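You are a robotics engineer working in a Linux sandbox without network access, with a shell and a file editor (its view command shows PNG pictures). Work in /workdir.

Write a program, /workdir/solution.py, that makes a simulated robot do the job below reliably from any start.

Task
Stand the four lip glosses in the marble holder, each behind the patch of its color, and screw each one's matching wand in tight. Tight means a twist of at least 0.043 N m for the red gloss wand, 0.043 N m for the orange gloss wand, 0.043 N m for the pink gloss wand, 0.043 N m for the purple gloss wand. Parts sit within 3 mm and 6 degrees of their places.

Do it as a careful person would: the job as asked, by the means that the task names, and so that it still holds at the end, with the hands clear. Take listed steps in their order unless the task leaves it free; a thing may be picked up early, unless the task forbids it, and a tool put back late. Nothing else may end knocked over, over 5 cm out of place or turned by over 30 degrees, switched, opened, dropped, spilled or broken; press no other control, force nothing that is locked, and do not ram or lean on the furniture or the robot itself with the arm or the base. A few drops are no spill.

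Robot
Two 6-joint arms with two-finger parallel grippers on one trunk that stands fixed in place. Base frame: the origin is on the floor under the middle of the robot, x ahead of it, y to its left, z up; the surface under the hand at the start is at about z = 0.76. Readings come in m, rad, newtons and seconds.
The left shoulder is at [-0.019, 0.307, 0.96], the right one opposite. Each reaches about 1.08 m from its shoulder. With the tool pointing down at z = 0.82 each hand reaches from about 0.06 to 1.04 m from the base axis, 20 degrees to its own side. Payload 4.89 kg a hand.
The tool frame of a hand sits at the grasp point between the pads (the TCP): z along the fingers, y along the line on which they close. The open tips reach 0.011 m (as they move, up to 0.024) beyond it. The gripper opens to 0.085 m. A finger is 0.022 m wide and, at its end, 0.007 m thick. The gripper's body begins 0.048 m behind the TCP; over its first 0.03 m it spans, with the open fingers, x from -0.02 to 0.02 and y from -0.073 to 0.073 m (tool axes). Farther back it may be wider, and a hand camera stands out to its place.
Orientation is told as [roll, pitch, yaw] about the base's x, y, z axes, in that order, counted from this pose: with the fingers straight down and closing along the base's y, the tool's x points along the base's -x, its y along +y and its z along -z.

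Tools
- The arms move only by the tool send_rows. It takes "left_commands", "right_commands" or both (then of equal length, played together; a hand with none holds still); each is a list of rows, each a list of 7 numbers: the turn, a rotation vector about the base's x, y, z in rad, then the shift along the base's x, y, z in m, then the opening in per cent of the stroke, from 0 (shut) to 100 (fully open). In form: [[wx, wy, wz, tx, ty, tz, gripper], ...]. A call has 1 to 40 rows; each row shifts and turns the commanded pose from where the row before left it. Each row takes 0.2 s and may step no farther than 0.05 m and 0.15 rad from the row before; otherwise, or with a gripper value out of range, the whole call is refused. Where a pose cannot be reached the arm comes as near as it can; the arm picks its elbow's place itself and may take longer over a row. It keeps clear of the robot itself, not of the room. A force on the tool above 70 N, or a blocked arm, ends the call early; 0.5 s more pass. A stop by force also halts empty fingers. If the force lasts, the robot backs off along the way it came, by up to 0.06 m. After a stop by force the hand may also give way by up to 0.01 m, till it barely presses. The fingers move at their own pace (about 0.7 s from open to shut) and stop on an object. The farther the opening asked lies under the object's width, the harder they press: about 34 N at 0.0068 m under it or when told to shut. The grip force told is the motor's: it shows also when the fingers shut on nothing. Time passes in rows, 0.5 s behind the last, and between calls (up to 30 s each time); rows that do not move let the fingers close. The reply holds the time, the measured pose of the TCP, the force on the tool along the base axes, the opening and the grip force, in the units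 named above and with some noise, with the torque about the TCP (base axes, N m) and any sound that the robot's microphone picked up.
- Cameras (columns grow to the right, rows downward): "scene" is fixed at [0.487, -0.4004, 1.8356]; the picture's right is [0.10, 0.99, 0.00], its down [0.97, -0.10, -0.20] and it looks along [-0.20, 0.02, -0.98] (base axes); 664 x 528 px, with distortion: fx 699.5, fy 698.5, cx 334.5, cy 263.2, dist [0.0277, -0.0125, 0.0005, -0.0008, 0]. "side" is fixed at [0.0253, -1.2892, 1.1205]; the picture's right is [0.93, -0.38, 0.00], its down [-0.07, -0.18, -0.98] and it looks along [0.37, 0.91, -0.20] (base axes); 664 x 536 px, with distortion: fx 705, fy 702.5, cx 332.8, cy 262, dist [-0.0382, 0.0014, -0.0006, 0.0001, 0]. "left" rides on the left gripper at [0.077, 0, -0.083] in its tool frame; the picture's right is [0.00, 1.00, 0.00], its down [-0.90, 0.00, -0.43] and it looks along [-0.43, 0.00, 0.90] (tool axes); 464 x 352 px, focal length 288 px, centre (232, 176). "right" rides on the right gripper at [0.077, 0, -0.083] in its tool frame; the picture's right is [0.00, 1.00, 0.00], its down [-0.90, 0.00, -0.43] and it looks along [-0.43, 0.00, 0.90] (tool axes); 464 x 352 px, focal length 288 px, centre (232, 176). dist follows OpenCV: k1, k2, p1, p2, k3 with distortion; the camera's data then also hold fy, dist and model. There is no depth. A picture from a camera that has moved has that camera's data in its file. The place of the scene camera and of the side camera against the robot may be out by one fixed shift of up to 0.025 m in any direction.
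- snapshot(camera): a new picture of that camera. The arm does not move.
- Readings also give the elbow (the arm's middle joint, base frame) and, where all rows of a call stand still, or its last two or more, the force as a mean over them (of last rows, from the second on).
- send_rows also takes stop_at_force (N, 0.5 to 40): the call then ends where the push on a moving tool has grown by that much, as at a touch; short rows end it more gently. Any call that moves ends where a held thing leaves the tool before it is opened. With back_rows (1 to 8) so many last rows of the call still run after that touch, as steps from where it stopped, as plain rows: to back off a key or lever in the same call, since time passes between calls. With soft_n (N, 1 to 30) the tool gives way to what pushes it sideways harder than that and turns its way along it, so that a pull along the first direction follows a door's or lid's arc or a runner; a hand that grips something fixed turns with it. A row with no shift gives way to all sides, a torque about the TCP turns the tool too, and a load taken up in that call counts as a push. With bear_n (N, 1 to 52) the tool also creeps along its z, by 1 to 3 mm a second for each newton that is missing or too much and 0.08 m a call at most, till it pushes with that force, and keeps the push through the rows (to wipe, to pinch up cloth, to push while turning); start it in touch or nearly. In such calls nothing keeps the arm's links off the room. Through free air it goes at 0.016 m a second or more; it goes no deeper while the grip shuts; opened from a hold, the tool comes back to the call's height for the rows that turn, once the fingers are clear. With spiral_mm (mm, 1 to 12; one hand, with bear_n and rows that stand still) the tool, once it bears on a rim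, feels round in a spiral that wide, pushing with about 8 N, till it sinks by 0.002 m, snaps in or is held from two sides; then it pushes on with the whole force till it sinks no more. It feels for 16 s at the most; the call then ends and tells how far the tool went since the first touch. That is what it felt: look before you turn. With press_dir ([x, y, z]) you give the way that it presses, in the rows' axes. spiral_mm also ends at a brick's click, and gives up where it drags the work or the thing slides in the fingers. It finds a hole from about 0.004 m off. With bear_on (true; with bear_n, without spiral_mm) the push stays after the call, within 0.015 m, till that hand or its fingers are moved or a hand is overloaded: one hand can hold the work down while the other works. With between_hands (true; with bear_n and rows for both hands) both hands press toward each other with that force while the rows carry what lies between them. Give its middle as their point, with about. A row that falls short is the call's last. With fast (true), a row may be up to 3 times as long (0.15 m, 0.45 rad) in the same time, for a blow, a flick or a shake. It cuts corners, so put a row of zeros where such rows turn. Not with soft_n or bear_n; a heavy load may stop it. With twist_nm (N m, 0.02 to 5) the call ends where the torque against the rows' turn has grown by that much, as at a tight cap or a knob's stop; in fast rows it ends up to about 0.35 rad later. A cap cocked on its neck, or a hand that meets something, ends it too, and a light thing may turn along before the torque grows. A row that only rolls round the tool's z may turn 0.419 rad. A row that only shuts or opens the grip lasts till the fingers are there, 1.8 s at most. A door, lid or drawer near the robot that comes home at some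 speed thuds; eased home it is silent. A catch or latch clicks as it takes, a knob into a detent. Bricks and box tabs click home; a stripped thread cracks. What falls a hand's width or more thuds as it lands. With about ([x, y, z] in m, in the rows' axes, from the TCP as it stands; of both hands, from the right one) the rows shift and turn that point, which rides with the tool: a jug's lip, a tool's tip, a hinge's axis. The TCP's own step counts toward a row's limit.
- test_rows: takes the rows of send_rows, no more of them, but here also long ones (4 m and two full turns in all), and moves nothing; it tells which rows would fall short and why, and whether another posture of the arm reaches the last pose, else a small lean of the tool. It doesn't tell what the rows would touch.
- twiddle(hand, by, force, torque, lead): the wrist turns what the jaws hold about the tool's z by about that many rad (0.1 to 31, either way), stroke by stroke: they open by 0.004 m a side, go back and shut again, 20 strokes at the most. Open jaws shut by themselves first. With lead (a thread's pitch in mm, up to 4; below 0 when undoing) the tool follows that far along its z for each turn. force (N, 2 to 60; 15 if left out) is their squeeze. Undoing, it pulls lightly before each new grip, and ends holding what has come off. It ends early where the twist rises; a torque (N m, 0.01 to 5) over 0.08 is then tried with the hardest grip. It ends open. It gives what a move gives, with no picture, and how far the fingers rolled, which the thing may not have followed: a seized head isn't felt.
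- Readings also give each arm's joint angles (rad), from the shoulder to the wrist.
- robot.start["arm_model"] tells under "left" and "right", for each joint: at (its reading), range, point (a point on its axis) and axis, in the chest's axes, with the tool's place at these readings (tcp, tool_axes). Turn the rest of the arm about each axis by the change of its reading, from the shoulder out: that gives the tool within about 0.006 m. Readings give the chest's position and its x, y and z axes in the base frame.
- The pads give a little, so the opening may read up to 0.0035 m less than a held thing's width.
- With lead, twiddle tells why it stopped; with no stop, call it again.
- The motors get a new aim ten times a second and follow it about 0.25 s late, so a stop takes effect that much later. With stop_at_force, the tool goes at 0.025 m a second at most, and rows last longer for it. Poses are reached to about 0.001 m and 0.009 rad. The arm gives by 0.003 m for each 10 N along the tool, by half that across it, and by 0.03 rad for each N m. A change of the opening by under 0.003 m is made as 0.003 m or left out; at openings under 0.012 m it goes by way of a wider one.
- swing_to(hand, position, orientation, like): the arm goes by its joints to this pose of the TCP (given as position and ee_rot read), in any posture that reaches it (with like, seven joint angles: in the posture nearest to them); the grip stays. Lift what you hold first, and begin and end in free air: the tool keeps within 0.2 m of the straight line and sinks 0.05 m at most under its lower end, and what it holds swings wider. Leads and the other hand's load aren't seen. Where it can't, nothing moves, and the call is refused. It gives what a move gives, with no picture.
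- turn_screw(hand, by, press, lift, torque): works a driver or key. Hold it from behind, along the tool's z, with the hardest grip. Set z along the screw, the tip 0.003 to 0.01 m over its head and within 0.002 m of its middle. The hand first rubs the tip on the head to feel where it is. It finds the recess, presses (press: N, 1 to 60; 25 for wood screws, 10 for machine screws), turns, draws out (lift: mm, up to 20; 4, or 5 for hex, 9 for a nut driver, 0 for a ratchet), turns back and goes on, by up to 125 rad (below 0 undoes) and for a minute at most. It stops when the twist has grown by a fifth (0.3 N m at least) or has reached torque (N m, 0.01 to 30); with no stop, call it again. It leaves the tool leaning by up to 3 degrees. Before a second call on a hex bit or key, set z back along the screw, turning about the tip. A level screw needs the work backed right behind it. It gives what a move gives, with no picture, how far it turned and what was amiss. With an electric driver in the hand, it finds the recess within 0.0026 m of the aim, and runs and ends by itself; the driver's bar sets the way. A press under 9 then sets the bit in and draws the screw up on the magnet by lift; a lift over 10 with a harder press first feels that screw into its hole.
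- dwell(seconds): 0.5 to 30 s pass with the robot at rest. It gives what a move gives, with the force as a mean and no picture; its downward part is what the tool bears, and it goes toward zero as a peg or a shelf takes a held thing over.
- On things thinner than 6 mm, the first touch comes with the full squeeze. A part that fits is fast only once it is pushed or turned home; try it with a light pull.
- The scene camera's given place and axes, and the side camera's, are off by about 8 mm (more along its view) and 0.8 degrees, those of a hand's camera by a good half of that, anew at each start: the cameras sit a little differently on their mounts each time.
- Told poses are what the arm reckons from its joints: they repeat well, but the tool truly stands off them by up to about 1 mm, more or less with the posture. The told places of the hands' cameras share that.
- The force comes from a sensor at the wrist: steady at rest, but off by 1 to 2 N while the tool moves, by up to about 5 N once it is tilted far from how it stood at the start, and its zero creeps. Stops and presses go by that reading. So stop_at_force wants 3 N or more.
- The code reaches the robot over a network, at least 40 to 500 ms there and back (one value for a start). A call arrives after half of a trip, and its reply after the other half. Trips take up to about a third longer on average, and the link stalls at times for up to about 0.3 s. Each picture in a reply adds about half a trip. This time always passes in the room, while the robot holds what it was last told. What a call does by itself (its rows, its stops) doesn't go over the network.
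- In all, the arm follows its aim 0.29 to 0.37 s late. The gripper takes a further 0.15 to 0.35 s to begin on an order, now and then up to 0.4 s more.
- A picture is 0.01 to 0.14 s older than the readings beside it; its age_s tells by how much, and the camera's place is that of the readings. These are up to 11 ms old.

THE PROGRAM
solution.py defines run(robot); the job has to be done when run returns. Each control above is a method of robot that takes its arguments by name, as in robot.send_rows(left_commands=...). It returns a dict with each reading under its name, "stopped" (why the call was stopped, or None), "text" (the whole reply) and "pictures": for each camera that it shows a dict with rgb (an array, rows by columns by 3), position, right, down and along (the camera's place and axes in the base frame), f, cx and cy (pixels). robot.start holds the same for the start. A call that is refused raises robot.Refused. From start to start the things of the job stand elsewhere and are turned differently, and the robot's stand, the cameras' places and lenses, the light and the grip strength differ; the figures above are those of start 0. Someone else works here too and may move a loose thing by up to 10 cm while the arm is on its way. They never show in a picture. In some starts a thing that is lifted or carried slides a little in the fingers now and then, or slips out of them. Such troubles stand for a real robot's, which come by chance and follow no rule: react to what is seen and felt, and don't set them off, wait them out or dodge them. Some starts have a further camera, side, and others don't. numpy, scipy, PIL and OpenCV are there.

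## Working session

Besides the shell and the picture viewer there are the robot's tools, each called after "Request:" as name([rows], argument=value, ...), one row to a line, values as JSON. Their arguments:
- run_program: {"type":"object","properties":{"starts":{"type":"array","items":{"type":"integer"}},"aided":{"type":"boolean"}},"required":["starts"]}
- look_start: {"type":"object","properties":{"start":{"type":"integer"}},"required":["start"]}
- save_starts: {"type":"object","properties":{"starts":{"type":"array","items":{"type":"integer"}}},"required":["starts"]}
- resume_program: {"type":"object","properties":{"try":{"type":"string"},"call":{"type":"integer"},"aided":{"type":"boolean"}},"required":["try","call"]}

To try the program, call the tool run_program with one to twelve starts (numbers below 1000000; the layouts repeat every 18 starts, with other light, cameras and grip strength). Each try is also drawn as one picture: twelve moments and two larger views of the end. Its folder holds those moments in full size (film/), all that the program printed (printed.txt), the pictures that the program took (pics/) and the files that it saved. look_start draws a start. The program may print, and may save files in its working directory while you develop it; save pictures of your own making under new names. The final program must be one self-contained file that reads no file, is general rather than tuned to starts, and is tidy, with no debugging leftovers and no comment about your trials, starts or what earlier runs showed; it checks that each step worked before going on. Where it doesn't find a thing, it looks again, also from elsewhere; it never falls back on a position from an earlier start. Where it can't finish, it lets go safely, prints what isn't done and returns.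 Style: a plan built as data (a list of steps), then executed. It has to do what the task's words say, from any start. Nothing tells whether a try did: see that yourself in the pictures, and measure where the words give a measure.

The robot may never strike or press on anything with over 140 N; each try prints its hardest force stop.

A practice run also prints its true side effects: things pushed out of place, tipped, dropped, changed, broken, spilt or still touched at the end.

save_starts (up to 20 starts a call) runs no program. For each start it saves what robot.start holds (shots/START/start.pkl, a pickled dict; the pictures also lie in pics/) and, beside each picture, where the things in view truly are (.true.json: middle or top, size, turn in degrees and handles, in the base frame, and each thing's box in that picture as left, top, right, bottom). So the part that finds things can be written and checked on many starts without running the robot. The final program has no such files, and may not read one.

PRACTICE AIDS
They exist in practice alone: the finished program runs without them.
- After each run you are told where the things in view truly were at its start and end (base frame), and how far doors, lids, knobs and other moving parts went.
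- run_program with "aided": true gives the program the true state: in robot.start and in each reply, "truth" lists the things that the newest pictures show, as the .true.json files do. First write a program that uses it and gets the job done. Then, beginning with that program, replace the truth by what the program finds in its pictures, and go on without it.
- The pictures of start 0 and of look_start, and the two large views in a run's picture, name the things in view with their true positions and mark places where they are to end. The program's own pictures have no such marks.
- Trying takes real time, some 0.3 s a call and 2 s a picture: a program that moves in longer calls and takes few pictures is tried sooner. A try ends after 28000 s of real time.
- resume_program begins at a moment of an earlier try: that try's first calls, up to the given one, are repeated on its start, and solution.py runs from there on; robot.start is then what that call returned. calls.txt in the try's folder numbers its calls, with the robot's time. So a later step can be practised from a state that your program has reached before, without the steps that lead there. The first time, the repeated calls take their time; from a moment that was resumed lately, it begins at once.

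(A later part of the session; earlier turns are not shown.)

```bash
cd /workdir; sed -n 1,520p dev/prog.py
```

```text
"""Stand four lip glosses in the marble holder and screw each one's wand in tight.

Poses are 4 x 4 matrices in the base frame. A hand's frame sits at its grasp point and is
parallel to the base frame when the fingers point straight down and close along y. A part's
frame sits at its lower end (a tube's foot, a wand's tip) with z along it.
"""
import itertools
from dataclasses import dataclass, field, replace
from functools import partial

import cv2
import numpy as np
from scipy.optimize import least_squares, linear_sum_assignment
from scipy.spatial.transform import Rotation

UP = np.array([0.0, 0.0, 1.0])
TABLE_Z = 0.76

# Nominal hues as (log red/green, log blue/green); they only put names to the holder's patches.
HUES = {"red": (1.5, 0.25), "orange": (0.5, -0.75), "pink": (0.5, 0.28), "purple": (0.6, 0.95)}

# The holder's frame sits in the middle of its top, with x from the patches toward the pockets.
HOLDER_SIZE = np.array([0.080, 0.200, 0.036])
LABEL = (-0.019, 0.0, 0.034, 0.185)  # rectangles: middle x, y and size in x, y
PATCHES = [(-0.01375, 0.04625 * k, 0.0187, 0.0337) for k in (1.5, 0.5, -0.5, -1.5)]
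POCKETS = [(0.014, 0.046 * k, 0.0197, 0.0197) for k in (1.5, 0.5, -0.5, -1.5)]
POCKET_DEPTH = 0.026
BLOCK_SIZE = np.array([0.170, 0.046, 0.052])
WAND_RESTING = 0.023  # a wand's tip above its tube's foot, when it rests on the thread
WAND_HEIGHTS = (-0.005, 0.0, 0.004)  # from there: screwed home, resting, or caught on the top of the neck

TRAVEL_HEIGHT = 0.125  # above the table; the job's tallest things stay under it
FULL_OPENING = 0.085
FINGER_WIDTH = 0.022
HAND_CAMERA = np.array([-0.077, 0.0, 0.083])
CLEAR_SIGHT = np.array([0.28, 0.0, -0.96])  # from a hand's camera, through the middle of what the fingers leave free
THREAD_PITCH = 2.5  # mm
THREAD_TURN = 4 * np.pi  # from resting to screwed home
NEEDED_TWIST = 0.043
TIGHT_TWIST = 0.12  # read at the wrist, with room for the sensor's noise
TRIES = 8

# Where to try for a hole after meeting its rim, mostly along the camera's sight; at zero the eye lines it up anew.
PROBES = 0.0012 * np.array([(0, 0), (0, 0), (1, 0), (-1, 0), (2, 0), (-2, 0), (0, 0), (0, 1), (0, -1), (3, 0), (-3, 0)])


class Trouble(Exception):
    """A step did not go as planned; the text tells what was seen or felt."""


# ---------------------------------------------------------------------------------- geometry

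def unit(v):
    return v / np.maximum(np.linalg.norm(v, axis=-1, keepdims=True), 1e-12)


def wrap(angle, period=2 * np.pi):
    return (angle + period / 2) % period - period / 2


def pose(place=(0, 0, 0), turn=(0, 0, 0)):
    """The pose at this place, turned by this rotation vector."""
    result = np.eye(4)
    result[:3, :3] = cv2.Rodrigues(np.array(turn, float))[0]
    result[:3, 3] = place
    return result


def mean_pose(frames):
    frames = np.array(frames)
    return pose(frames[:, :3, 3].mean(axis=0), Rotation.from_matrix(frames[:, :3, :3]).mean().as_rotvec())


def raised(frame, height):
    return pose(height * UP) @ frame


def apart(a, b):
    """Distance between points as seen from above."""
    return np.linalg.norm(np.subtract(a, b)[..., :2], axis=-1)


def inverse(frame):
    return np.linalg.inv(frame)


def carry(frame, points):
    """Points given in a frame, told in that frame's parent."""
    return np.asarray(points) @ frame[:3, :3].T + frame[:3, 3]


def heading(frame):
    return np.arctan2(frame[1, 0] - frame[0, 1], frame[0, 0] + frame[1, 1])


def corners(rectangle):
    x, y, length, width = rectangle
    return np.array([(x + i * length / 2, y + j * width / 2, 0) for i, j in ((1, 1), (-1, 1), (-1, -1), (1, -1))])


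def ring_segments(points):
    return np.stack([points, np.roll(points, -1, axis=0)], axis=1)


@dataclass
class Box:
    frame: np.ndarray
    size: np.ndarray

    @property
    def corners(self):
        return carry(self.frame, np.array(list(itertools.product((-0.5, 0.5), repeat=3))) * self.size)

    def distance(self, points):
        """Signed distance of points from the surface, negative inside."""
        excess = np.abs((points - self.frame[:3, 3]) @ self.frame[:3, :3]) - np.asarray(self.size) / 2
        return np.linalg.norm(np.maximum(excess, 0), axis=-1) + np.minimum(excess.max(axis=-1), 0)

    def hides(self, points, eye):
        """Which points lie behind this box as seen from the eye."""
        start = (points - self.frame[:3, 3]) @ self.frame[:3, :3]
        ray = (eye - points) @ self.frame[:3, :3] + 1e-12
        half = np.asarray(self.size) / 2
        crossings = np.stack([(-half - start) / ray, (half - start) / ray])
        enter, leave = crossings.min(axis=0).max(axis=-1), crossings.max(axis=0).min(axis=-1)
        return (enter < leave) & (leave > 0.01)


def fingertip(gap):
    """How far the fingers reach beyond the grasp point at this opening."""
    return 0.0236 - 2.2 * (gap - 0.01) ** 2


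def gripper_boxes(hand, gap):
    """The fingers, their links and the gripper's body, for a hand at this pose and opening."""
    boxes = [Box(hand @ pose((0, 0, 0.075)), (0.044, 0.12, 0.056))]
    for side in (-1, 1):
        boxes += [Box(hand @ pose((0, side * (gap / 2 + 0.004), -0.002)), (0.022, 0.008, 0.038)),
                  Box(hand @ pose((0, side * (gap / 2 + 0.009), 0.006)), (0.022, 0.010, 0.024)),
                  Box(hand @ pose((0, side * (gap / 2 + 0.015), 0.033)), (0.028, 0.022, 0.036))]
    return boxes


# ---------------------------------------------------------------------------------- pictures

def chroma(rgb, white):
    """Colour without brightness: log red/green and log blue/green, zero for white."""
    level = np.log((rgb + 8) / (white + 8))
    return level[..., [0, 2]] - level[..., [1]]


def tint(rgb, hue):
    """How much each pixel is like a gloss, from 0 to 1; the table stays near 0 in sun and shade."""
    reddish, orange = hue[..., 0] + 0.3 * hue[..., 1], 0.85 * hue[..., 0] - 0.55 * hue[..., 1] - 0.38
    # In glare the red channel runs out and hues pale; there it counts to be redder than the surroundings.
    around = cv2.medianBlur(np.clip(hue[..., 0] * 200 + 100, 0, 255).astype(np.uint8), 75) / 200 - 0.5
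    in_glare = np.clip((hue[..., 0] - around - 0.04) / 0.12, 0, 1) * np.clip((rgb[..., 0] - 205) / 35, 0, 1)
    return np.clip(np.maximum((np.maximum(reddish, orange) - 0.1) / 0.35, in_glare), 0, 1).astype(np.float32)


def camera_pose(picture):
    axes = np.column_stack([picture["right"], picture["down"], picture["along"]])
    return pose(picture["position"], Rotation.from_matrix(axes).as_rotvec())


@dataclass
class Camera:
    """What has been learnt about one camera: how it truly sits, and how it shows colours."""
    mount: np.ndarray = field(default_factory=lambda: np.zeros(6))
    white: np.ndarray = field(default_factory=lambda: np.array([220.0, 200.0, 185.0]))
    patches: dict = None


class View:
    """One picture with its camera and, for a hand's camera, the hand that stands in front of what it shows."""

    def __init__(self, picture, camera, hand=None, gap=0.0):
        self.rgb = np.asarray(picture["rgb"], np.float32)
        self.camera, self.told, self.hand = camera, camera_pose(picture), hand
        self.blinds = [] if hand is None else gripper_boxes(hand, gap - 0.004)
        self.focal = np.array([picture["f"], picture.get("fy", picture["f"])])
        self.centre = np.array([picture["cx"], picture["cy"]])
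        self.radial = np.asarray(picture.get("dist", (0, 0)))[:2]
        smooth = cv2.GaussianBlur(self.rgb, (0, 0), 0.7)
        self.hue = chroma(smooth, camera.white).astype(np.float32)
        self.tint = tint(smooth, self.hue)
        self.unclaimed = np.ones_like(self.tint)  # 0 where a known thing accounts for the picture

    @property
    def frame(self):
        return self.told @ pose(self.camera.mount[:3], self.camera.mount[3:])

    @property
    def eye(self):
        return self.frame[:3, 3]

    def project(self, points):
        frame = self.frame
        local = (points - frame[:3, 3]) @ frame[:3, :3]
        flat = local[..., :2] / np.maximum(local[..., 2:], 1e-3)
        square = np.minimum((flat ** 2).sum(axis=-1, keepdims=True), 1)
        return flat * (1 + square * (self.radial[0] + square * self.radial[1])) * self.focal + self.centre

    def lift(self, pixels, height):
        """The points at this height that these pixels show."""
        flat = (np.asarray(pixels) - self.centre) / self.focal
        rays = np.concatenate([flat, np.ones_like(flat[..., :1])], axis=-1) @ self.frame[:3, :3].T
        return self.eye + rays * (height - self.eye[2]) / np.minimum(rays[..., 2:], -1e-3)

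    def spanned(self, points, margin=0):
        """The mask of the pixels that these points span."""
        hull = cv2.convexHull(np.round(self.project(points)).astype(np.int32))
        mask = cv2.fillConvexPoly(np.zeros(self.tint.shape, np.uint8), hull, 1)
        return cv2.dilate(mask, np.ones((2 * margin + 1,) * 2)) > 0

    def shows(self, points, others=()):
        pixels = self.project(points)
        shown = ((pixels > 2) & (pixels < np.array(self.rgb.shape[1::-1]) - 3)).all(axis=-1)
        for box in (*self.blinds, *others):
            shown &= ~box.hides(points, self.eye)
        return shown


def sample(image, pixels):
    """An image's values at sub-pixel places of any array shape."""
    flat = pixels.reshape(-1, 2).astype(np.float32)
    padded = np.resize(flat, (len(flat) // 1024 + 1, 1024, 2))
    values = cv2.remap(image, padded, None, cv2.INTER_LINEAR, borderMode=cv2.BORDER_REPLICATE)
    return values.reshape(-1, *image.shape[2:])[:len(flat)].reshape(pixels.shape[:-1] + image.shape[2:])


def find_edges(view, segments, reach):
    """For each segment, the best colour edge within reach (pixels): place, normal and strength."""
    def slopes(profile):
        return np.linalg.norm(profile[:, 2:] - profile[:, :-2], axis=-1)

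    ends = view.project(segments)
    along = ends[:, 1] - ends[:, 0]
    normal = unit(along[:, ::-1] * (1, -1))
    offsets = np.arange(-reach - 2, reach + 2.01, 0.5)
    stations = ends[:, :1] + np.linspace(0.15, 0.85, 5)[:, None] * along[:, None]
    profile = sample(view.rgb, stations[:, :, None] + offsets[:, None] * normal[:, None, None]).mean(axis=1)
    slope = slopes(profile[:, 2:-2]) / np.sqrt(profile.mean(axis=(1, 2)) * 120 + 1000)[:, None]
    strength = slope[:, 1:-1] * (slope[:, 1:-1] >= np.maximum(slope[:, 2:], slope[:, :-2]))
    rows = np.arange(len(ends))
    best = (np.sqrt(strength) * np.exp(-0.7 * (offsets[4:-4] / reach) ** 2)).argmax(axis=1)
    # The lens blurs light, not pixel values, so an edge's exact place is taken from their square.
    light = slopes(profile ** 2)[rows[:, None], best[:, None] + np.arange(7)]
    peak = light[:, 1:-1].argmax(axis=1)
    before, at, after = (light[rows, peak + k] for k in range(3))
    shift = offsets[best + peak + 2] + 0.25 * np.clip((after - before) / (abs(2 * at - before - after) + 1e-6), -1, 1)
    return ends.mean(axis=1) + shift[:, None] * normal, normal, strength[rows, best]


def fit_edges(views, start, spread, outline, reaches, camera=None):
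    """Move a thing from its start pose until its outline lies on the edges in the views.

    spread tells how far each of the six local freedoms may be expected to be off (0 holds it);
    outline(view, frame) gives the thing's visible edges in its own frame. With a camera, its
    mount is fitted too. Returns the pose and the share of the outline that was found.
    """
    spread = np.concatenate([spread, [0.004] * 3 + [0.008] * 3 if camera else []])
    free = np.flatnonzero(spread)

    def unpack(scaled):
        values = np.zeros(len(spread))
        values[free] = scaled * spread[free]
        if camera:
            camera.mount = values[6:]
        return start @ pose(values[:3], values[3:6])

    def misses(frame, found):
        return np.concatenate([((view.project(carry(frame, ends)).mean(axis=1) - place) * normal).sum(axis=1)
                               for view, ends, place, normal in found])

    scaled, support = np.zeros(len(free)), 0.0
    if camera:
        scaled[-6:] = camera.mount / spread[6:]
    for reach in reaches:
        frame = unpack(scaled)
        found, weights, lengths = [], [], []
        for view in views:
            ends = outline(view, frame)
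            if len(ends):
                place, normal, strength = find_edges(view, carry(frame, ends), reach)
                found.append((view, ends, place, normal))
                weights.append(np.clip(strength / 0.1, 0, 1))
                lengths.append(np.linalg.norm(np.diff(view.project(carry(frame, ends)), axis=1)[:, 0], axis=1))
        if not found:
            return start, 0.0
        weights, lengths = np.concatenate(weights), np.concatenate(lengths)
        trust = weights * np.sqrt(np.minimum(lengths / 12, 1))

        def residuals(values):
            miss = misses(unpack(values), found)
            softened = np.sign(miss) * reach * 0.3 * np.sqrt(np.log1p((miss / (reach * 0.3)) ** 2))
            return np.concatenate([trust * softened / 0.4, values])

        scaled = least_squares(residuals, scaled, max_nfev=6).x
        support = (lengths * weights * np.exp(-misses(unpack(scaled), found) ** 2)).sum() / lengths.sum()
    return unpack(scaled), support


# ---------------------------------------------------------------------------------- the holder

def holder_box(holder):
    return Box(raised(holder, -HOLDER_SIZE[2] / 2), HOLDER_SIZE - 0.001)


def holder_outline(blinds=()):
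    edges = np.concatenate([ring_segments(corners(rectangle)) for rectangle in PATCHES + POCKETS])

    def outline(view, frame):
        stations = edges[:, :1] + np.linspace(0.1, 0.9, 3)[:, None] * (edges[:, 1:] - edges[:, :1])
        return edges[view.shows(carry(frame, stations), blinds).all(axis=1)]

    return outline


def guess_holder(view, middle, radius, headings, step=0.002):
    """The holder's likeliest pose near a point, with a score: tinted patches on a label, then dark pockets."""
    def square(half):
        ticks = np.arange(-round(half / step), round(half / step) + 1) * step
        return np.stack([*np.meshgrid(ticks, ticks), np.zeros((len(ticks),) * 2)], axis=-1)

    def covers(rectangles, local):
        return sum((np.abs(local[..., :2] - r[:2]) < np.array(r[2:]) / 2).all(axis=-1) for r in rectangles) * 1.0

    ground = square(radius + 0.11) + middle
    pixels, shown = view.project(ground), view.shows(ground)
    layers = [0.4 * sample(view.tint, pixels), np.log(sample(view.rgb, pixels).max(axis=-1) + 20)]
    layers = [np.where(shown, layer, np.median(layer)).astype(np.float32) for layer in layers]
    guesses = []
    for angle in headings:
        local = carry(pose(turn=-angle * UP), square(0.11))
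        top = covers([(0, 0, *HOLDER_SIZE[:2])], local)
        patterns = covers(PATCHES, local), 0.4 * covers([LABEL], local) - covers(POCKETS, local)
        score = 0
        for layer, pattern in zip(layers, patterns):
            pattern = (top * (pattern - pattern[top > 0].mean())).astype(np.float32)
            mask = (top / top.sum()).astype(np.float32)
            variance = (cv2.matchTemplate(layer ** 2, mask, cv2.TM_CCORR)
                        - cv2.matchTemplate(layer, mask, cv2.TM_CCORR) ** 2)
            scale = np.linalg.norm(pattern) * np.sqrt(top.sum() * (np.maximum(variance, 0) + 0.003))
            score = score + cv2.matchTemplate(layer, pattern, cv2.TM_CCORR) / scale / 2
        row, column = np.unravel_index(score.argmax(), score.shape)
        margin = len(local) // 2
        guesses.append((score.max(), pose(ground[row + margin, column + margin], angle * UP)))
    return max(guesses, key=lambda guess: guess[0])


def label_colours(view, holder, rectangle):
    x, y, length, width = rectangle
    grid = itertools.product(np.linspace(-0.35, 0.35, 8), np.linspace(-0.35, 0.35, 12))
    return sample(view.rgb, view.project(carry(holder, [(x + i * length, y + j * width, 0) for i, j in grid])))


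def read_patches(view, holder):
    """Learn how the camera shows white and the patches; returns each colour's place in the row."""
    label = label_colours(view, holder, LABEL)
    view.camera.white = np.median(label[np.argsort(label.min(axis=1))[-20:]], axis=0)
    patches = np.array([np.median(label_colours(view, holder, patch), axis=0) for patch in PATCHES])
    misfit = np.linalg.norm(np.array(list(HUES.values()))[:, None] - chroma(patches, view.camera.white), axis=-1)
    slots = dict(zip(HUES, linear_sum_assignment(misfit)[1]))
    view.camera.patches = patches[list(slots.values())]
    return slots


def patches_agree(view, holder, slots, blinds):
    """Whether most patches in view have their colours, so that the fit is not one pocket along."""
    votes = 0
    for index, slot in enumerate(slots.values()):
        if view.shows(carry(holder, (*PATCHES[slot][:2], 0)), blinds):
            seen = np.median(label_colours(view, holder, PATCHES[slot]), axis=0)
            votes += 1 if np.linalg.norm(chroma(view.camera.patches, seen), axis=1).argmin() == index else -1
    return votes >= 0


# ---------------------------------------------------------------------------------- tubes and wands

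@dataclass(frozen=True)
class Shape:
    """A stack of prisms (sides, half width, from z, to z); the first is the coloured body."""
    name: str
    length: float
    grip_height: float
    turns: int  # in how many turns about its axis it may be gripped or put down
    prisms: tuple

    @property
    def radius(self):
        return self.prisms[0][1]

    @property
    def middle(self):
        return (self.prisms[0][2] + self.prisms[0][3]) / 2

    @property
    def half(self):
        return self.prisms[0][3] - self.middle

    def boxes(self, frame, squeeze=1.0):
        return [Box(frame @ pose((0, 0, (low + high) / 2)), (2 * half * squeeze, 2 * half * squeeze, high - low))
                for _, half, low, high in self.prisms]

    def outline(self, blinds=()):
        def visible(view, frame):
            eye = carry(inverse(frame), view.eye)
            own = self.boxes(frame, 0.85)
            edges = []
            for prism, box in zip(self.prisms, own):
                ends = prism_edges(*prism, eye)
                others = [other for other in own if other is not box and prism[3] > prism[2]]
                edges.append(ends[view.shows(carry(frame, ends), [*blinds, *others]).all(axis=1)])
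            return np.concatenate(edges)

        return visible


TUBE = Shape("lip gloss", 0.069, 0.060, 4,
             ((4, 0.00875, 0.0, 0.060), (12, 0.0057, 0.0584, 0.0687), (8, 0.0035, 0.0667, 0.0667)))
WAND = Shape("gloss wand", 0.076, 0.071, 24,
             ((16, 0.0096, 0.042, 0.0755), (8, 0.0016, 0.014, 0.042), (8, 0.002, 0.003, 0.014)))


def prism_edges(sides, half, low, high, eye):
    """The edges of an upright prism that face the eye; of a round one only rims and silhouette."""
    angles = (np.arctan2(eye[1], eye[0]) if sides > 4 else 0) + np.arange(sides) * 2 * np.pi / sides
    facing = np.cos(angles) * eye[0] + np.sin(angles) * eye[1] > half
    angles -= np.pi / sides
    rim = np.column_stack([np.cos(angles), np.sin(angles), 0 * angles]) * half / np.cos(np.pi / sides)
    if high == low:
        return ring_segments(rim + high * UP)[:sides * (unit(eye - high * UP)[2] > 0.75)]
    edges = [ring_segments(rim + high * UP)[facing | (eye[2] > high)],
             ring_segments(rim + low * UP)[facing | (eye[2] < low)]]
    drawn = facing ^ np.roll(facing, 1) if sides > 4 else facing | np.roll(facing, 1)
    if sides == 4:
        edges = [ends[:, :1] + np.array(span)[:, None] * (ends[:, 1:] - ends[:, :1])
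                 for ends in edges for span in ((0.05, 0.35), (0.35, 0.65), (0.65, 0.95))]
    levels = np.linspace(low, high, int(np.ceil((high - low) / 0.012)) + 1)
    edges += [np.stack([rim[drawn] + a * UP, rim[drawn] + b * UP], axis=1) for a, b in zip(levels, levels[1:])]
    return np.concatenate(edges)


@dataclass(eq=False)
class Part:
    shape: Shape
    frame: np.ndarray
    support: float = 0.0
    doubt: float = 0.0  # how much less likely such a pose is than the usual ones
    merit: float = 0.0
    misfits: np.ndarray = None
    checked: bool = False

    @property
    def axis(self):
        return self.frame[:3, 2]

    @property
    def middle(self):
        return self.frame[:3, 3] + self.axis * self.shape.middle

    @property
    def upright(self):
        return self.axis[2] > 0.95

    @property
    def lying(self):
        return abs(self.axis[2]) < 0.05

    @property
    def boxes(self):
        return self.shape.boxes(self.frame)[:2]

    def overlaps(self, other):
        core = self.middle + np.linspace(-1, 1, 5)[:, None] * self.axis * (self.shape.half - self.shape.radius)
        return other.boxes[0].distance(core).min() < 0.004

    def claim(self, view):
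        """Mark what this part covers of a view, all but a tube's pale neck, where a wand would show."""
        covered = view.spanned(self.boxes[0].corners, 1)
        if self.shape is TUBE:
            covered &= ~view.spanned(self.shape.boxes(self.frame, 0.8)[1].corners[1::2])
        view.unclaimed[covered] = 0


def likeness(views, shape, middles, axes):
    """For many poses at once: how much the views show a tinted body there, and a tube's dark bore."""
    total, count = 0, 0
    for view in views:
        sight = unit(middles - view.eye)
        side = unit(np.cross(axes, sight))
        fore = np.cross(sight, side)
        end_on = np.abs((axes * sight).sum(axis=1, keepdims=True))
        basis = np.stack([axes * shape.half, side * shape.radius, fore * shape.radius * end_on, fore * 0.004], axis=1)
        layers = np.dstack([view.tint * view.unclaimed, view.unclaimed])

        def tints(weights, least_share=1.0):
            points = middles[:, None] + np.array(weights, float) @ basis
            tinted, share = sample(layers, view.project(points)).mean(axis=1).T
            return tinted / np.maximum(share, least_share)

        body = [(t, s, 0.7 * t * (s == 0), 0) for t in np.linspace(-0.9, 0.9, 5) for s in (-0.75, 0, 0.75)]
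        inside = tints(body, 0.4)
        beside = tints([(t, s, 0, 0) for t in (-0.8, -0.3, 0.3, 0.8) for s in (-1.6, 1.6)])
        beyond = tints([(t, s, 1.2 * t, t) for t in (-1, 1) for s in (-0.6, 0, 0.6)])
        score = inside - 0.6 * beside - 0.4 * beyond
        shown = view.shows(middles + axes * shape.half)
        if shape is TUBE:
            around = np.linspace(0, 2 * np.pi, 8, endpoint=False)
            across = np.stack([side, np.cross(axes, side)], axis=1)
            mouth = middles + axes * (shape.length - shape.middle - 0.001)
            ring = mouth[:, None] + 0.0052 * np.column_stack([np.cos(around), np.sin(around)]) @ across
            light = np.sort(sample(view.rgb, view.project(ring))[..., 1], axis=1)[:, 1:5].mean(axis=1)
            dark = sample(view.rgb, view.project(mouth - axes * 0.001))[..., 1]
            facing = np.clip(-(axes * sight).sum(axis=1) * 4 - 2.8, 0, 1)
            score = score * (1 - 0.35 * facing) + facing * 0.8 * np.clip((light - dark) / (light + 20), -0.3, 0.7)
        total, count = total + shown * score, count + shown
    return total / np.maximum(count, min(len(views), 2))
```

```bash
cd /workdir; sed -n 520,1020p dev/prog.py
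```

```text
def directions(elevation, count, arc=2 * np.pi):
    angles = np.linspace(0, arc, count, endpoint=False)
    return np.column_stack([np.cos(angles), np.sin(angles), np.full(count, np.tan(elevation))]) * np.cos(elevation)


def usual_poses(shape, holder, seeds):
    """Ways for a part to stand or lie flat: yields middles and axes. seeds(z, step) gives places at a height."""
    top = holder[2, 3]
    table, floor = top - HOLDER_SIZE[2], top - POCKET_DEPTH
    standing, lying = UP[None], directions(0, 12, np.pi)
    rests = [(table + shape.radius, lying, False), (top + shape.radius, lying, True)]
    if shape is TUBE:
        rests += [(table + shape.middle, standing, False), (floor + shape.middle, standing, True),
                  (top + shape.middle, standing, True)]
    else:
        rests += [(table + BLOCK_SIZE[2] + shape.half, standing, False), (table + shape.half, -standing, False),
                  (floor + WAND_RESTING + shape.middle, standing, True)]
    for height, axes, on_holder in rests:
        middles = seeds(height, 4 if axes is lying else 2)
        inside = (np.abs(carry(inverse(holder), middles))[:, :2] < HOLDER_SIZE[:2] / 2 + 0.004).all(axis=1)
        yield middles[inside == on_holder], axes


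def odd_poses(shape, holder, seeds):
    """Ways for a part to lean on something or lie on top of it."""
    heights = holder[2, 3] - HOLDER_SIZE[2] + shape.radius + np.arange(0.003, 0.086, 0.006)
    middles = np.concatenate([seeds(height, 6, in_all=True) for height in heights])
    for elevation, count in ((0.1, 16), (0.45, 16), (0.85, 10), (1.3, 4)):
        yield middles[holder_box(holder).distance(middles) > 0.004], directions(elevation, count)


def frame_along(shape, middle, axis, roll=0.0):
    """The frame of a part with its body's middle here; a lying one rests on a face."""
    across = unit(np.cross(UP, axis)) if abs(axis[2]) < 0.999 else np.array([0.0, 1.0, 0.0])
    frame = pose(middle - axis * shape.middle)
    frame[:3, :3] = np.column_stack([np.cross(across, axis), across, axis])
    return frame @ pose(turn=roll * UP)


def fit_part(views, shape, start, pivot, spread, blinds=(), reaches=(4, 2.5, 1.5)):
    """Fit a part's outline from a start pose; it turns about the pivot, given in its own frame."""
    visible = shape.outline(blinds)

    def outline(view, frame):
        return visible(view, frame @ inverse(pivot)) - pivot[:3, 3]

    frame, support = fit_edges(views, start @ pivot, spread, outline, reaches)
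    return Part(shape, frame @ inverse(pivot), support)


def refine(views, shape, middle, axis, blinds):
    """Fits of a part near a rough pose, with either end first and in any turn that it may have."""
    rolls, signs, doubt = np.radians((0, 30, 60) if shape is TUBE else (0,)), (1, -1), 0.0
    if abs(axis[2]) == 1:
        signs, spread = (1,), [0.003, 0.003, 0.001, 0.005, 0.005, 0.3 * (shape is TUBE)]
    elif axis[2] == 0:
        rolls, spread = (0,), [0.001, 0.004, 0.004, 0.15, 0.01, 0]
    else:
        rolls, doubt, spread = rolls[:2] * 1.5, 0.12, [0.005, 0.005, 0.005, 0.2, 0.2, 0.3 * (shape is TUBE)]
    for sign, roll in itertools.product(signs, rolls):
        fit = fit_part(views, shape, frame_along(shape, middle, sign * axis, roll), pose(shape.middle * UP), spread,
                       blinds, (7, 4, 2.5, 1.5) if doubt else (4, 2.5, 1.5))
        fit.doubt = doubt
        if shape is WAND and not fit.upright:
            # The tip carries the cap's colour, which tells which way the wand points.
            tip = carry(fit.frame, [(x, y, 0.008) for x, y in itertools.product((-0.002, 0, 0.002), repeat=2)])
            fit.doubt += 0.08 * np.mean([1 - sample(view.tint, view.project(tip)).max() for view in views]) - 0.04
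        yield fit


def possible(part, holder):
    """Whether a part at this pose stays out of the table, and out of the holder unless it is in a pocket."""
    rim = part.shape.radius * np.sqrt(max(1 - part.axis[2] ** 2, 0))
    lowest = part.middle[2] - part.shape.half * abs(part.axis[2]) - rim
    spine = carry(part.frame, np.linspace(0, part.shape.length, 8)[:, None] * UP)
    return (min(lowest, spine[:, 2].min()) > holder[2, 3] - HOLDER_SIZE[2] - 0.004
            and (part.upright or holder_box(holder).distance(spine).min() > -0.008))


def colour_misfits(views, part):
    """How far the part's upward surface, where it is seen most squarely, is from each patch's colour."""
    shape = part.shape
    grid = np.array(list(itertools.product(np.linspace(-1, 1, 13), np.linspace(-1, 1, 13), [0])))
    if abs(part.axis[2]) > 0.95:
        radii = np.linalg.norm(grid, axis=1)
        spots = grid[radii < 0.85 if shape is WAND and part.upright else radii > 0.85] * shape.radius
        spots = carry(part.frame, spots + (shape.middle + np.sign(part.axis[2]) * shape.half) * UP)
    else:
        across = unit(np.cross(UP, part.axis))
        spots = part.middle + grid[:, :2] @ [0.005 * across, 0.8 * shape.half * part.axis]
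        spots += shape.radius * np.cross(part.axis, across)
    view = max(views, key=lambda v: unit(v.eye - spots.mean(axis=0))[2] * v.shows(spots).mean())
    white = view.camera.white
    shades = sample(view.rgb, view.project(spots))
    shade = shades[np.argsort(chroma(shades, white) @ (1, 0.3))[-len(shades) // 4:]].mean(axis=0)
    ground = np.median(sample(view.rgb, view.project(part.middle + 0.035 * grid)), axis=0)
    expected = view.camera.patches * 1.15 * (ground[1] / white[1]) ** 0.6
    expected = expected + np.linspace(0, 0.15, 4)[:, None, None] * (ground - expected)
    darker = np.log((shade[1] + 8) / (expected[..., 1:2] + 8))
    return np.linalg.norm(np.concatenate([chroma(expected, shade), 0.8 * darker], axis=-1), axis=-1).min(axis=0)


def find_held(view, taken):
    """Where a held part is in the hand's frame: as it was taken, or slid or swivelled between the pads."""
    pivot = pose(inverse(taken.frame)[2, 3] * UP)

    def fits(shifts, slides, swivels, spread, doubt):
        for shift, slide, swivel in itertools.product(shifts, slides, swivels):
            start = view.hand @ taken.frame @ pivot @ pose((shift, 0, -slide), (0, swivel, 0)) @ inverse(pivot)
            fit = fit_part([view], taken.shape, start, pivot, spread)
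            yield replace(taken, frame=inverse(view.hand) @ fit.frame, support=fit.support, merit=fit.support - doubt)

    found = [*fits([0], [0], [0], [0.0007, 0.0007, 0, 0.002, 0.003, 0], 0),
             *fits([-0.0015, 0.0015], [0], [0], [0.0007, 0.0007, 0, 0.002, 0.003, 0], 0.04),
             *fits([0], np.arange(0.002, 0.024, 0.002), [0], [0.0005, 0.0007, 0.0015, 0.002, 0.003, 0], 0.06)]
    if max(fit.support for fit in found) < 0.6:
        found += fits([-0.002, 0, 0.002], np.arange(-0.003, 0.02, 0.003), np.arange(-0.24, 0.25, 0.06),
                      [0.001, 0.001, 0.002, 0.002, 0.04, 0], 0.15)
    return max(found, key=lambda fit: fit.merit)


def rough_poses(views, shape, middles, axes):
    """The best few of these poses, well apart: yields a score, a middle and an axis."""
    if len(middles) == 0:
        return
    middles, axes = np.repeat(middles, len(axes), axis=0), np.tile(axes, (len(middles), 1))
    scores = likeness(views, shape, middles, axes)
    while scores.max() > 0.3:
        best = scores.argmax()
        distances = np.linalg.norm(middles - middles[best], axis=1)
        weights = np.maximum(scores - 0.8 * scores[best], 0) * (distances < 0.005) * (axes @ axes[best] > 0.99)
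        yield scores[best], weights @ middles / weights.sum(), axes[best]
        scores[distances < 0.018] = 0


def claim_known(view, holder, slots, known):
    view.unclaimed[:] = 1
    for colour, slot in zip(view.camera.patches, slots.values()):
        hue = chroma(colour, view.camera.white)
        shades = np.linspace(0.3, 1.2, 7)[:, None, None] * hue
        patch = view.spanned(carry(holder, corners(PATCHES[slot])), 1)
        misfit = np.linalg.norm(view.hue[patch] - shades, axis=-1).min(axis=0)
        view.unclaimed[patch] = misfit > 0.12 + 0.17 * np.linalg.norm(hue)
    view.unclaimed = cv2.morphologyEx(view.unclaimed, cv2.MORPH_OPEN, np.ones((3, 3)))
    for part in known:
        part.claim(view)


def find_parts(views, shapes, holder, slots, middle, radius, known):
    """The parts of these shapes, other than the known ones, that the views show within the radius of a point."""
    def seeds(height, step, in_all=False):
        tinted = [cv2.dilate(view.tint * view.unclaimed, np.ones((1, 1) if in_all else (7, 7))) for view in views]
        places = np.concatenate([view.lift(np.argwhere(layer[::step, ::step] > 0.25)[:, ::-1] * step, height)
                                 for view, layer in zip(views, tinted)])
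        places = places[apart(places, middle) < radius + 0.02]
        for view, layer in zip(views * in_all, tinted):
            places = places[(sample(layer, view.project(places)) > 0.25) | ~view.shows(places)]
        return places[np.unique(np.round(places / (0.0007 * step)), axis=0, return_index=True)[1]]

    for view in views:
        claim_known(view, holder, slots, known)
    blinds = [holder_box(holder), *(box for part in known for box in part.boxes)]
    parts, fits = [], []
    for poses, most, needed in ((usual_poses, 40, 1.08), (odd_poses, 12, 0.6)):
        rough = [(shape, *guess) for shape in shapes for middles, axes in poses(shape, holder, seeds)
                 for guess in rough_poses(views, shape, middles, axes)]
        rough.sort(key=lambda guess: -guess[1])
        fits += [fit for shape, _, place, axis in rough[:most] for fit in refine(views, shape, place, axis, blinds)
                 if possible(fit, holder)]
        while fits := [fit for fit in fits if not any(map(fit.overlaps, [*known, *parts]))]:
            for fit in fits:
                like = likeness(views, fit.shape, fit.middle[None], fit.axis[None])[0]
                fit.merit = (fit.support - fit.doubt + like / 2) * (like > 0.15)
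            part = max(fits, key=lambda fit: fit.merit)
            if part.merit < needed:
                break
            part.misfits = colour_misfits(views, part)
            parts.append(part)
            for view in views:
                part.claim(view)
    return [part for part in parts if apart(part.middle, middle) < radius]


# ---------------------------------------------------------------------------------- the arms

def hand_spheres(gap):
    """Spheres (x, y, z, radius) that fill the fingers, the gripper's body and its camera."""
    finger = [(0.0075, 0.0035, 0.0035), (0.0, 0.0035, 0.0035), (0.0075, 0.0115, 0.0035),
              (0.005, 0.0205, 0.0065), (0.003, 0.0315, 0.010), (0.0, 0.0535, 0.018)]
    spheres = [(i * x, j * (gap / 2 + radius), from_tip - fingertip(gap), radius)
               for x, from_tip, radius in finger for i in (-1, 1) for j in (-1, 1)]
    spheres += [(0, y, 0.070, 0.023) for y in (-0.05, -0.025, 0, 0.025, 0.05)]
    spheres += [(0, 0, z, 0.045) for z in (0.12, 0.16, 0.20)]
    return np.array(spheres + [(*HAND_CAMERA, 0.026), (-0.05, 0, 0.10, 0.025)])


class Arm:
    """One arm with its gripper and camera.

    hand is where the hand was last measured and aim where it was last told to be. held is the part
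    in the fingers, in the hand's frame. avoided lists poses that did not work out.
    """
    REACH, OFFSET, WRIST, TOOL = 0.808, 0.134, 0.100, 0.242
    PARKING = {"left": (0.34, 0.10, 0.16), "right": (0.22, -0.35, 0.16)}  # from the shoulder

    def __init__(self, robot, name):
        self.robot, self.name, self.side = robot, name, 1 if name == "right" else -1
        self.root = np.add(robot.start["chest position"], robot.start["arm_model"][name]["point"][0])
        self.camera, self.held, self.opening = Camera(), None, FULL_OPENING
        self.note(robot.start)
        self.aim, self.behind_camera, self.avoided = self.hand, [], []

    def note(self, reply):
        """Take in a reply; returns why its call was stopped, if it was."""
        turn = Rotation.from_euler("xyz", reply[f"{self.name}_ee_rot"]).as_rotvec()
        self.hand = pose(reply[f"{self.name}_position"], turn)
        self.gap, self.twist = reply[f"{self.name}_finger_gap"], reply[f"{self.name}_wrist_torque"][2]
        if reply["stopped"]:
            self.aim = self.hand
        if self.held and (self.gap < self.opening + 0.004 or "left the tool" in (reply["stopped"] or "")):
            name, self.held = self.held.shape.name, None
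            raise Trouble(f"the {name} slipped out of the fingers")
        return reply["stopped"]

    def look(self):
        """A view from the hand's camera, whose told pose also gives the steadiest measure of the hand's."""
        picture = self.robot.snapshot(camera=self.name)["pictures"][self.name]
        self.behind_camera.append(inverse(camera_pose(picture)) @ self.hand)
        self.hand = camera_pose(picture) @ mean_pose(self.behind_camera)
        # The joints stop a little off each aim, partly by chance: half of what is seen is taken up.
        self.aim = mean_pose([self.aim, self.hand])
        return View(picture, self.camera, self.hand, self.gap)

    def posture(self, hand):
        """The middles of the wrist's three joints, and the headings of the arm and of its last joint."""
        outer = carry(hand, self.TOOL * UP)
        ray = outer - self.root
        azimuth = np.arctan2(ray[1], ray[0]) - self.side * np.arcsin(min(self.OFFSET / np.hypot(*ray[:2]), 1))
        normal = np.array([-np.sin(azimuth), np.cos(azimuth), 0])
        link = unit(np.cross(normal, hand[:3, 2]))
        inner = outer - self.WRIST * link
        last = -np.arctan2(link @ hand[:3, 1], link @ hand[:3, 0])
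        return np.array([outer, inner, inner - self.side * self.OFFSET * normal]), azimuth, last

    def reaches(self, hand):
        if any(apart(hand[:3, 3], other[:3, 3]) < 0.015 and abs(hand - other)[:3, :3].max() < 0.09
               for other in self.avoided):
            return False
        wrist, azimuth, last = self.posture(hand)
        ahead = (wrist[2] - self.root) @ (np.cos(azimuth), np.sin(azimuth), 0)
        return ahead > 0.1 and 0.2 < np.linalg.norm(wrist[2] - self.root) < self.REACH and abs(last) < 2.7

    def spheres(self, hand, gap):
        """Middles and radii of spheres that fill the hand and wrist at this pose."""
        own = hand_spheres(gap)
        return np.vstack([carry(hand, own[:, :3]), self.posture(hand)[0]]), np.append(own[:, 3], [0.06] * 3)

    def load(self, hand):
        """Boxes round what is held, for the hand at this pose."""
        return self.held.shape.boxes(hand @ self.held.frame) if self.held else []

    def lowest(self, hand):
        """The height of the lowest point of the hand, the wrist and what is held."""
        middles, radii = self.spheres(hand, self.opening)
        return min([(middles[:, 2] - radii).min(), *(box.corners[:, 2].min() for box in self.load(hand))])

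    def above(self, hand, floor):
        return raised(hand, max(floor - self.lowest(hand), 0))

    def between(self, start, goal, step):
        """Poses from start to goal in a straight line, turning the way round that the last joint allows."""
        ends = []
        for hand in (start, goal):
            _, azimuth, last = self.posture(hand)
            yaw = azimuth + last + wrap(heading(hand) - azimuth - last)
            tilt = Rotation.from_matrix((hand @ pose(turn=-yaw * UP))[:3, :3]).as_rotvec()
            ends.append([*hand[:3, 3], *tilt, yaw])
        change = np.subtract(ends[1], ends[0])
        count = max(np.linalg.norm(change[:3]) / step, (np.linalg.norm(change[3:6]) + abs(change[6])) / (3.2 * step))
        return [pose(values[:3], values[3:6]) @ pose(turn=values[6] * UP)
                for values in np.linspace(*ends, int(count) + 2)]

    def send(self, path, **options):
        """Play one row for each pose, with the present opening; returns why that was stopped, if it was."""
        rows = [[*Rotation.from_matrix(b[:3, :3] @ a[:3, :3].T).as_rotvec().tolist(), *(b - a)[:3, 3].tolist(),
                 float(100 * self.opening / FULL_OPENING)] for a, b in zip([self.aim, *path], path)]
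        reply = self.robot.send_rows(**{f"{self.name}_commands": rows}, **options)
        self.aim = path[-1]
        return self.note(reply)

    def move(self, *goals):
        """Go through these poses in free air."""
        path = [hand for ends in zip([self.aim, *goals], goals) for hand in self.between(*ends, 0.045)[1:]]
        path.append(goals[-1])
        for first in range(0, len(path), 40):
            if stopped := self.send(path[first:first + 40]):
                raise Trouble(f"the {self.name} arm was stopped: {stopped}")
        if np.linalg.norm((self.hand - self.aim)[:3, 3]) > 0.006:
            self.avoided.append(self.aim)
            self.aim = self.hand
            raise Trouble(f"the {self.name} arm fell short of its goal")

    def lower_by(self, depth, force=4.0):
        """Go down slowly; returns whether a touch ended it."""
        start = self.aim
        touched = self.send(self.between(start, raised(start, -min(depth, 0.19)), 0.005)[1:], stop_at_force=force)
        if touched:
            self.aim = raised(start, self.hand[2, 3] - start[2, 3])
        return bool(touched)

    def travel(self, goal, floor):
        """Go to the goal: first up, then across with nothing below the floor's height, then down."""
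        self.move(*[self.above(hand, floor) for hand in self.between(self.aim, goal, 0.04)], goal)

    def set_fingers(self, opening):
        self.opening = opening
        self.send([self.aim] * 2)

    def let_go(self, floor):
        """Open a little and rise clear."""
        self.held = None
        self.set_fingers(min(max(self.opening, self.gap + 0.009), FULL_OPENING))
        self.move(self.above(self.aim, floor))

    def park(self, floor):
        self.travel(pose(self.root + self.PARKING[self.name]), floor)


# ---------------------------------------------------------------------------------- what is known, and ways to move it

@dataclass
class Grip:
    """A hand's pose in a part's frame, and the part's width between the pads."""
    cost: float
    hold: np.ndarray
    width: float


@dataclass
class Stance:
    """A hand at a part: the part's turn about its own axis that it goes by, and the fingers' opening."""
    cost: float
    turn: np.ndarray
    opening: float


@dataclass
class Transfer:
    """A way to take a part and put it down again."""
    cost: float
    arm: Arm
    grip: Grip
    take: Stance
    put: Stance
    target: np.ndarray


class Bench:
    """The holder, the wands' block, the loose parts, and the parts that are in their places."""

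    def __init__(self):
        self.holder, self.slots, self.block = None, None, None
        self.loose, self.placed = [], {}

    @property
    def table(self):
        return TABLE_Z if self.holder is None else self.holder[2, 3] - HOLDER_SIZE[2]

    def place(self, shape, colour):
        """The frame of a part that stands where it belongs, a wand not yet screwed in."""
        height = WAND_RESTING * (shape is WAND) - POCKET_DEPTH
        return self.holder @ pose((*POCKETS[self.slots[colour]][:2], height))

    def in_place(self, part, colour):
        offset = part.frame[:3, 3] - self.place(part.shape, colour)[:3, 3]
        return part.upright and apart(offset, 0) < 0.005 and abs(offset[2]) < 0.008

    def placed_parts(self):
        return [Part(shape, self.holder @ frame) for (shape, _), frame in self.placed.items()]

    def settle(self, part, colour):
        """Note that a part is in its place; from now on it goes with the holder."""
        self.placed[part.shape, colour] = inverse(self.holder) @ part.frame
        self.loose = [other for other in self.loose if not other.overlaps(part) and self.wanted(other.shape)]

    def wanted(self, shape):
        return [colour for colour in HUES if (shape, colour) not in self.placed]

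    def named(self, shape):
        """The loose part that best stands for each colour that is still wanted."""
        colours, parts = self.wanted(shape), [part for part in self.loose if part.shape is shape]
        cost = [[part.misfits[list(HUES).index(colour)] * (1.0 if part.checked else 0.5) - 2 * part.merit - part.checked
                 for part in parts] for colour in colours]
        pairs = zip(*linear_sum_assignment(np.reshape(cost, (len(colours), len(parts)))))
        return {colours[i]: parts[j] for i, j in pairs}

    def observe(self, views, middle, radius, close=False):
        """Take in what these views show around a point. A close look settles what is at that point."""
        shapes = [shape for shape in (TUBE, WAND) if self.wanted(shape)]
        found = find_parts(views, shapes, self.holder, self.slots, middle, radius, self.placed_parts())
        if close:
            self.loose = [part for part in self.loose if apart(part.middle, middle) > 0.02]
            for part in found:
                part.checked = apart(part.middle, middle) < 0.025
            found = [part for part in found if part.merit > 0.8 and part.support > 0.45]
        for old in self.loose:
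            if apart(old.middle, middle) < radius - 0.01 and all(view.shows(old.middle) for view in views):
                old.checked &= any(map(old.overlaps, found))
        for part in found:
            rivals = [old for old in self.loose if old.overlaps(part)]
            if part.checked or not any(old.checked for old in rivals):
                self.loose = [old for old in self.loose if old not in rivals] + [part]
        self.find_block()

    def find_block(self):
        """The block lies under the wands that stand in it, and may reach on to where others stood."""
        wands = np.array([part.middle for part in self.named(WAND).values() if part.upright and part.merit > 0.8
                          and apart(part.middle, self.holder[:3, 3]) > 0.1]).reshape(-1, 3)
        if len(wands) > 1:
            a, b = max(itertools.combinations(wands, 2), key=lambda ends: apart(*ends))
            frame = pose((*(a + b)[:2] / 2, self.table + BLOCK_SIZE[2] / 2), np.arctan2(*(b - a)[1::-1]) * UP)
            block = Box(frame, BLOCK_SIZE + (max(0.126 - apart(a, b), 0), 0, 0))
            moved = self.block is None or self.block.distance(wands * (1, 1, 0) + self.table * UP).max() > 0.002
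            if apart(a, b) < BLOCK_SIZE[0] and (moved or len(wands) == len(HUES)):
                self.block = block

    def parts(self, but=None):
        loose = [part for part in self.loose if part is not but and (part.checked or part.merit > 0.85)]
        return loose + self.placed_parts()

    def blinds(self, but=None):
        """What may hide a part from a camera."""
        others = [part for part in self.parts() if but is None or not part.overlaps(but)]
        return [box for part in others for box in part.boxes]

    def obstacles(self, but=None):
        """What the hand keeps clear of. The space well behind the holder is left to whatever stands there."""
        boxes = [Box(pose((0, 0, self.table - 0.5)), (4, 4, 1)), holder_box(self.holder),
                 Box(self.holder @ pose((0.7, 0, 0)), (1, 2, 0.68))]
        return boxes + [box for part in self.parts(but) for box in part.boxes] + [self.block] * bool(self.block)

    def stance(self, arm, part, hold, openings, obstacles, hanging=0.065):
        """The best stance for holding a part at its pose in this way, or None.

        The arm must also be able to rise until what hangs this far under the hand is at travel height.
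        """
        stances = []
        for angle in np.linspace(0, 2 * np.pi, part.shape.turns, endpoint=False):
            turn = pose(turn=angle * UP)
            hand = part.frame @ turn @ hold
            top = raised(hand, self.table + TRAVEL_HEIGHT + hanging - hand[2, 3])
            if abs(hand[2, 1]) > 0.4 or hand[2, 2] < 0.5 or not (arm.reaches(hand) and arm.reaches(top)):
                continue
            for rank, opening in enumerate(openings):
                middles, radii = arm.spheres(hand, opening)
                room = np.array([(box.distance(middles) - radii).min() for box in obstacles])
                if room.min() > 0.001:
                    cost = 30 * np.maximum(0.006 - room, 0).sum() + 0.08 * rank ** 2 + abs(hand[2, 1])
                    cost += 0.08 * abs(wrap(heading(hand) - heading(self.holder)))
                    stances.append(Stance(cost, turn, opening))
        return min(stances, key=lambda stance: stance.cost, default=None)

    def viewpoint(self, arm, target, distance, turn):
        """The hand's pose for a view of a point from about this distance, or None.

        turn gives yaw, pitch and roll from facing the holder's row; the hand departs from it where it has to.
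        """
        obstacles, outward = self.obstacles(), unit((target - arm.root) * (1, 1, 0))
        options = itertools.product(np.arange(-0.3, 0.91, 0.1), np.arange(-3, 3.1, 0.5))
        for lean, yaw in sorted(options, key=lambda option: 5 * abs(option[0]) + abs(option[1])):
            aimed = (pose(target, lean * np.cross(outward, UP)) @ pose(turn=(heading(self.holder) + turn[0] + yaw) * UP)
                     @ pose(turn=(turn[2], turn[1], 0)))
            hand = aimed @ pose(-distance * CLEAR_SIGHT - HAND_CAMERA)
            sight = aimed[:3, :3] @ CLEAR_SIGHT
            hand[:3, 3] += sight / sight[2] * max(self.table + TRAVEL_HEIGHT - arm.lowest(hand), 0)
            middles, radii = arm.spheres(hand, FULL_OPENING)
            clear = all((box.distance(middles) > radii).all() for box in obstacles)
            if clear and sight[2] < -0.5 and arm.reaches(hand):
                return hand
        return None

    def transfer(self, arm, part, start, target):
        """The best way for an arm to bring a part from a start pose to a target pose, or None."""
        shape, obstacles = part.shape, self.obstacles(but=part)
        body = carry(target, np.linspace(0.5, 1, 4)[:, None] * UP * shape.length)
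        if any(other.boxes[0].distance(body).min() < shape.radius for other in self.parts(but=part)
               if not (shape is WAND and other.upright and other.shape is TUBE)):
            return None
        best, start, goal = None, Part(shape, start), Part(shape, target)
        for grip in sorted(grips(start, goal), key=lambda grip: grip.cost):
            if best and grip.cost > min(best.cost, best.grip.cost + 0.5):
                break
            openings = np.minimum(grip.width + np.array([0.019, 0.009, 0.005]), FULL_OPENING)
            take = self.stance(arm, start, grip.hold, openings, obstacles)
            put = take and self.stance(arm, goal, grip.hold, openings[1:2], obstacles)
            if put and (best is None or grip.cost + take.cost + put.cost < best.cost):
                best = Transfer(grip.cost + take.cost + put.cost, arm, grip, take, put, target)
        return best
```

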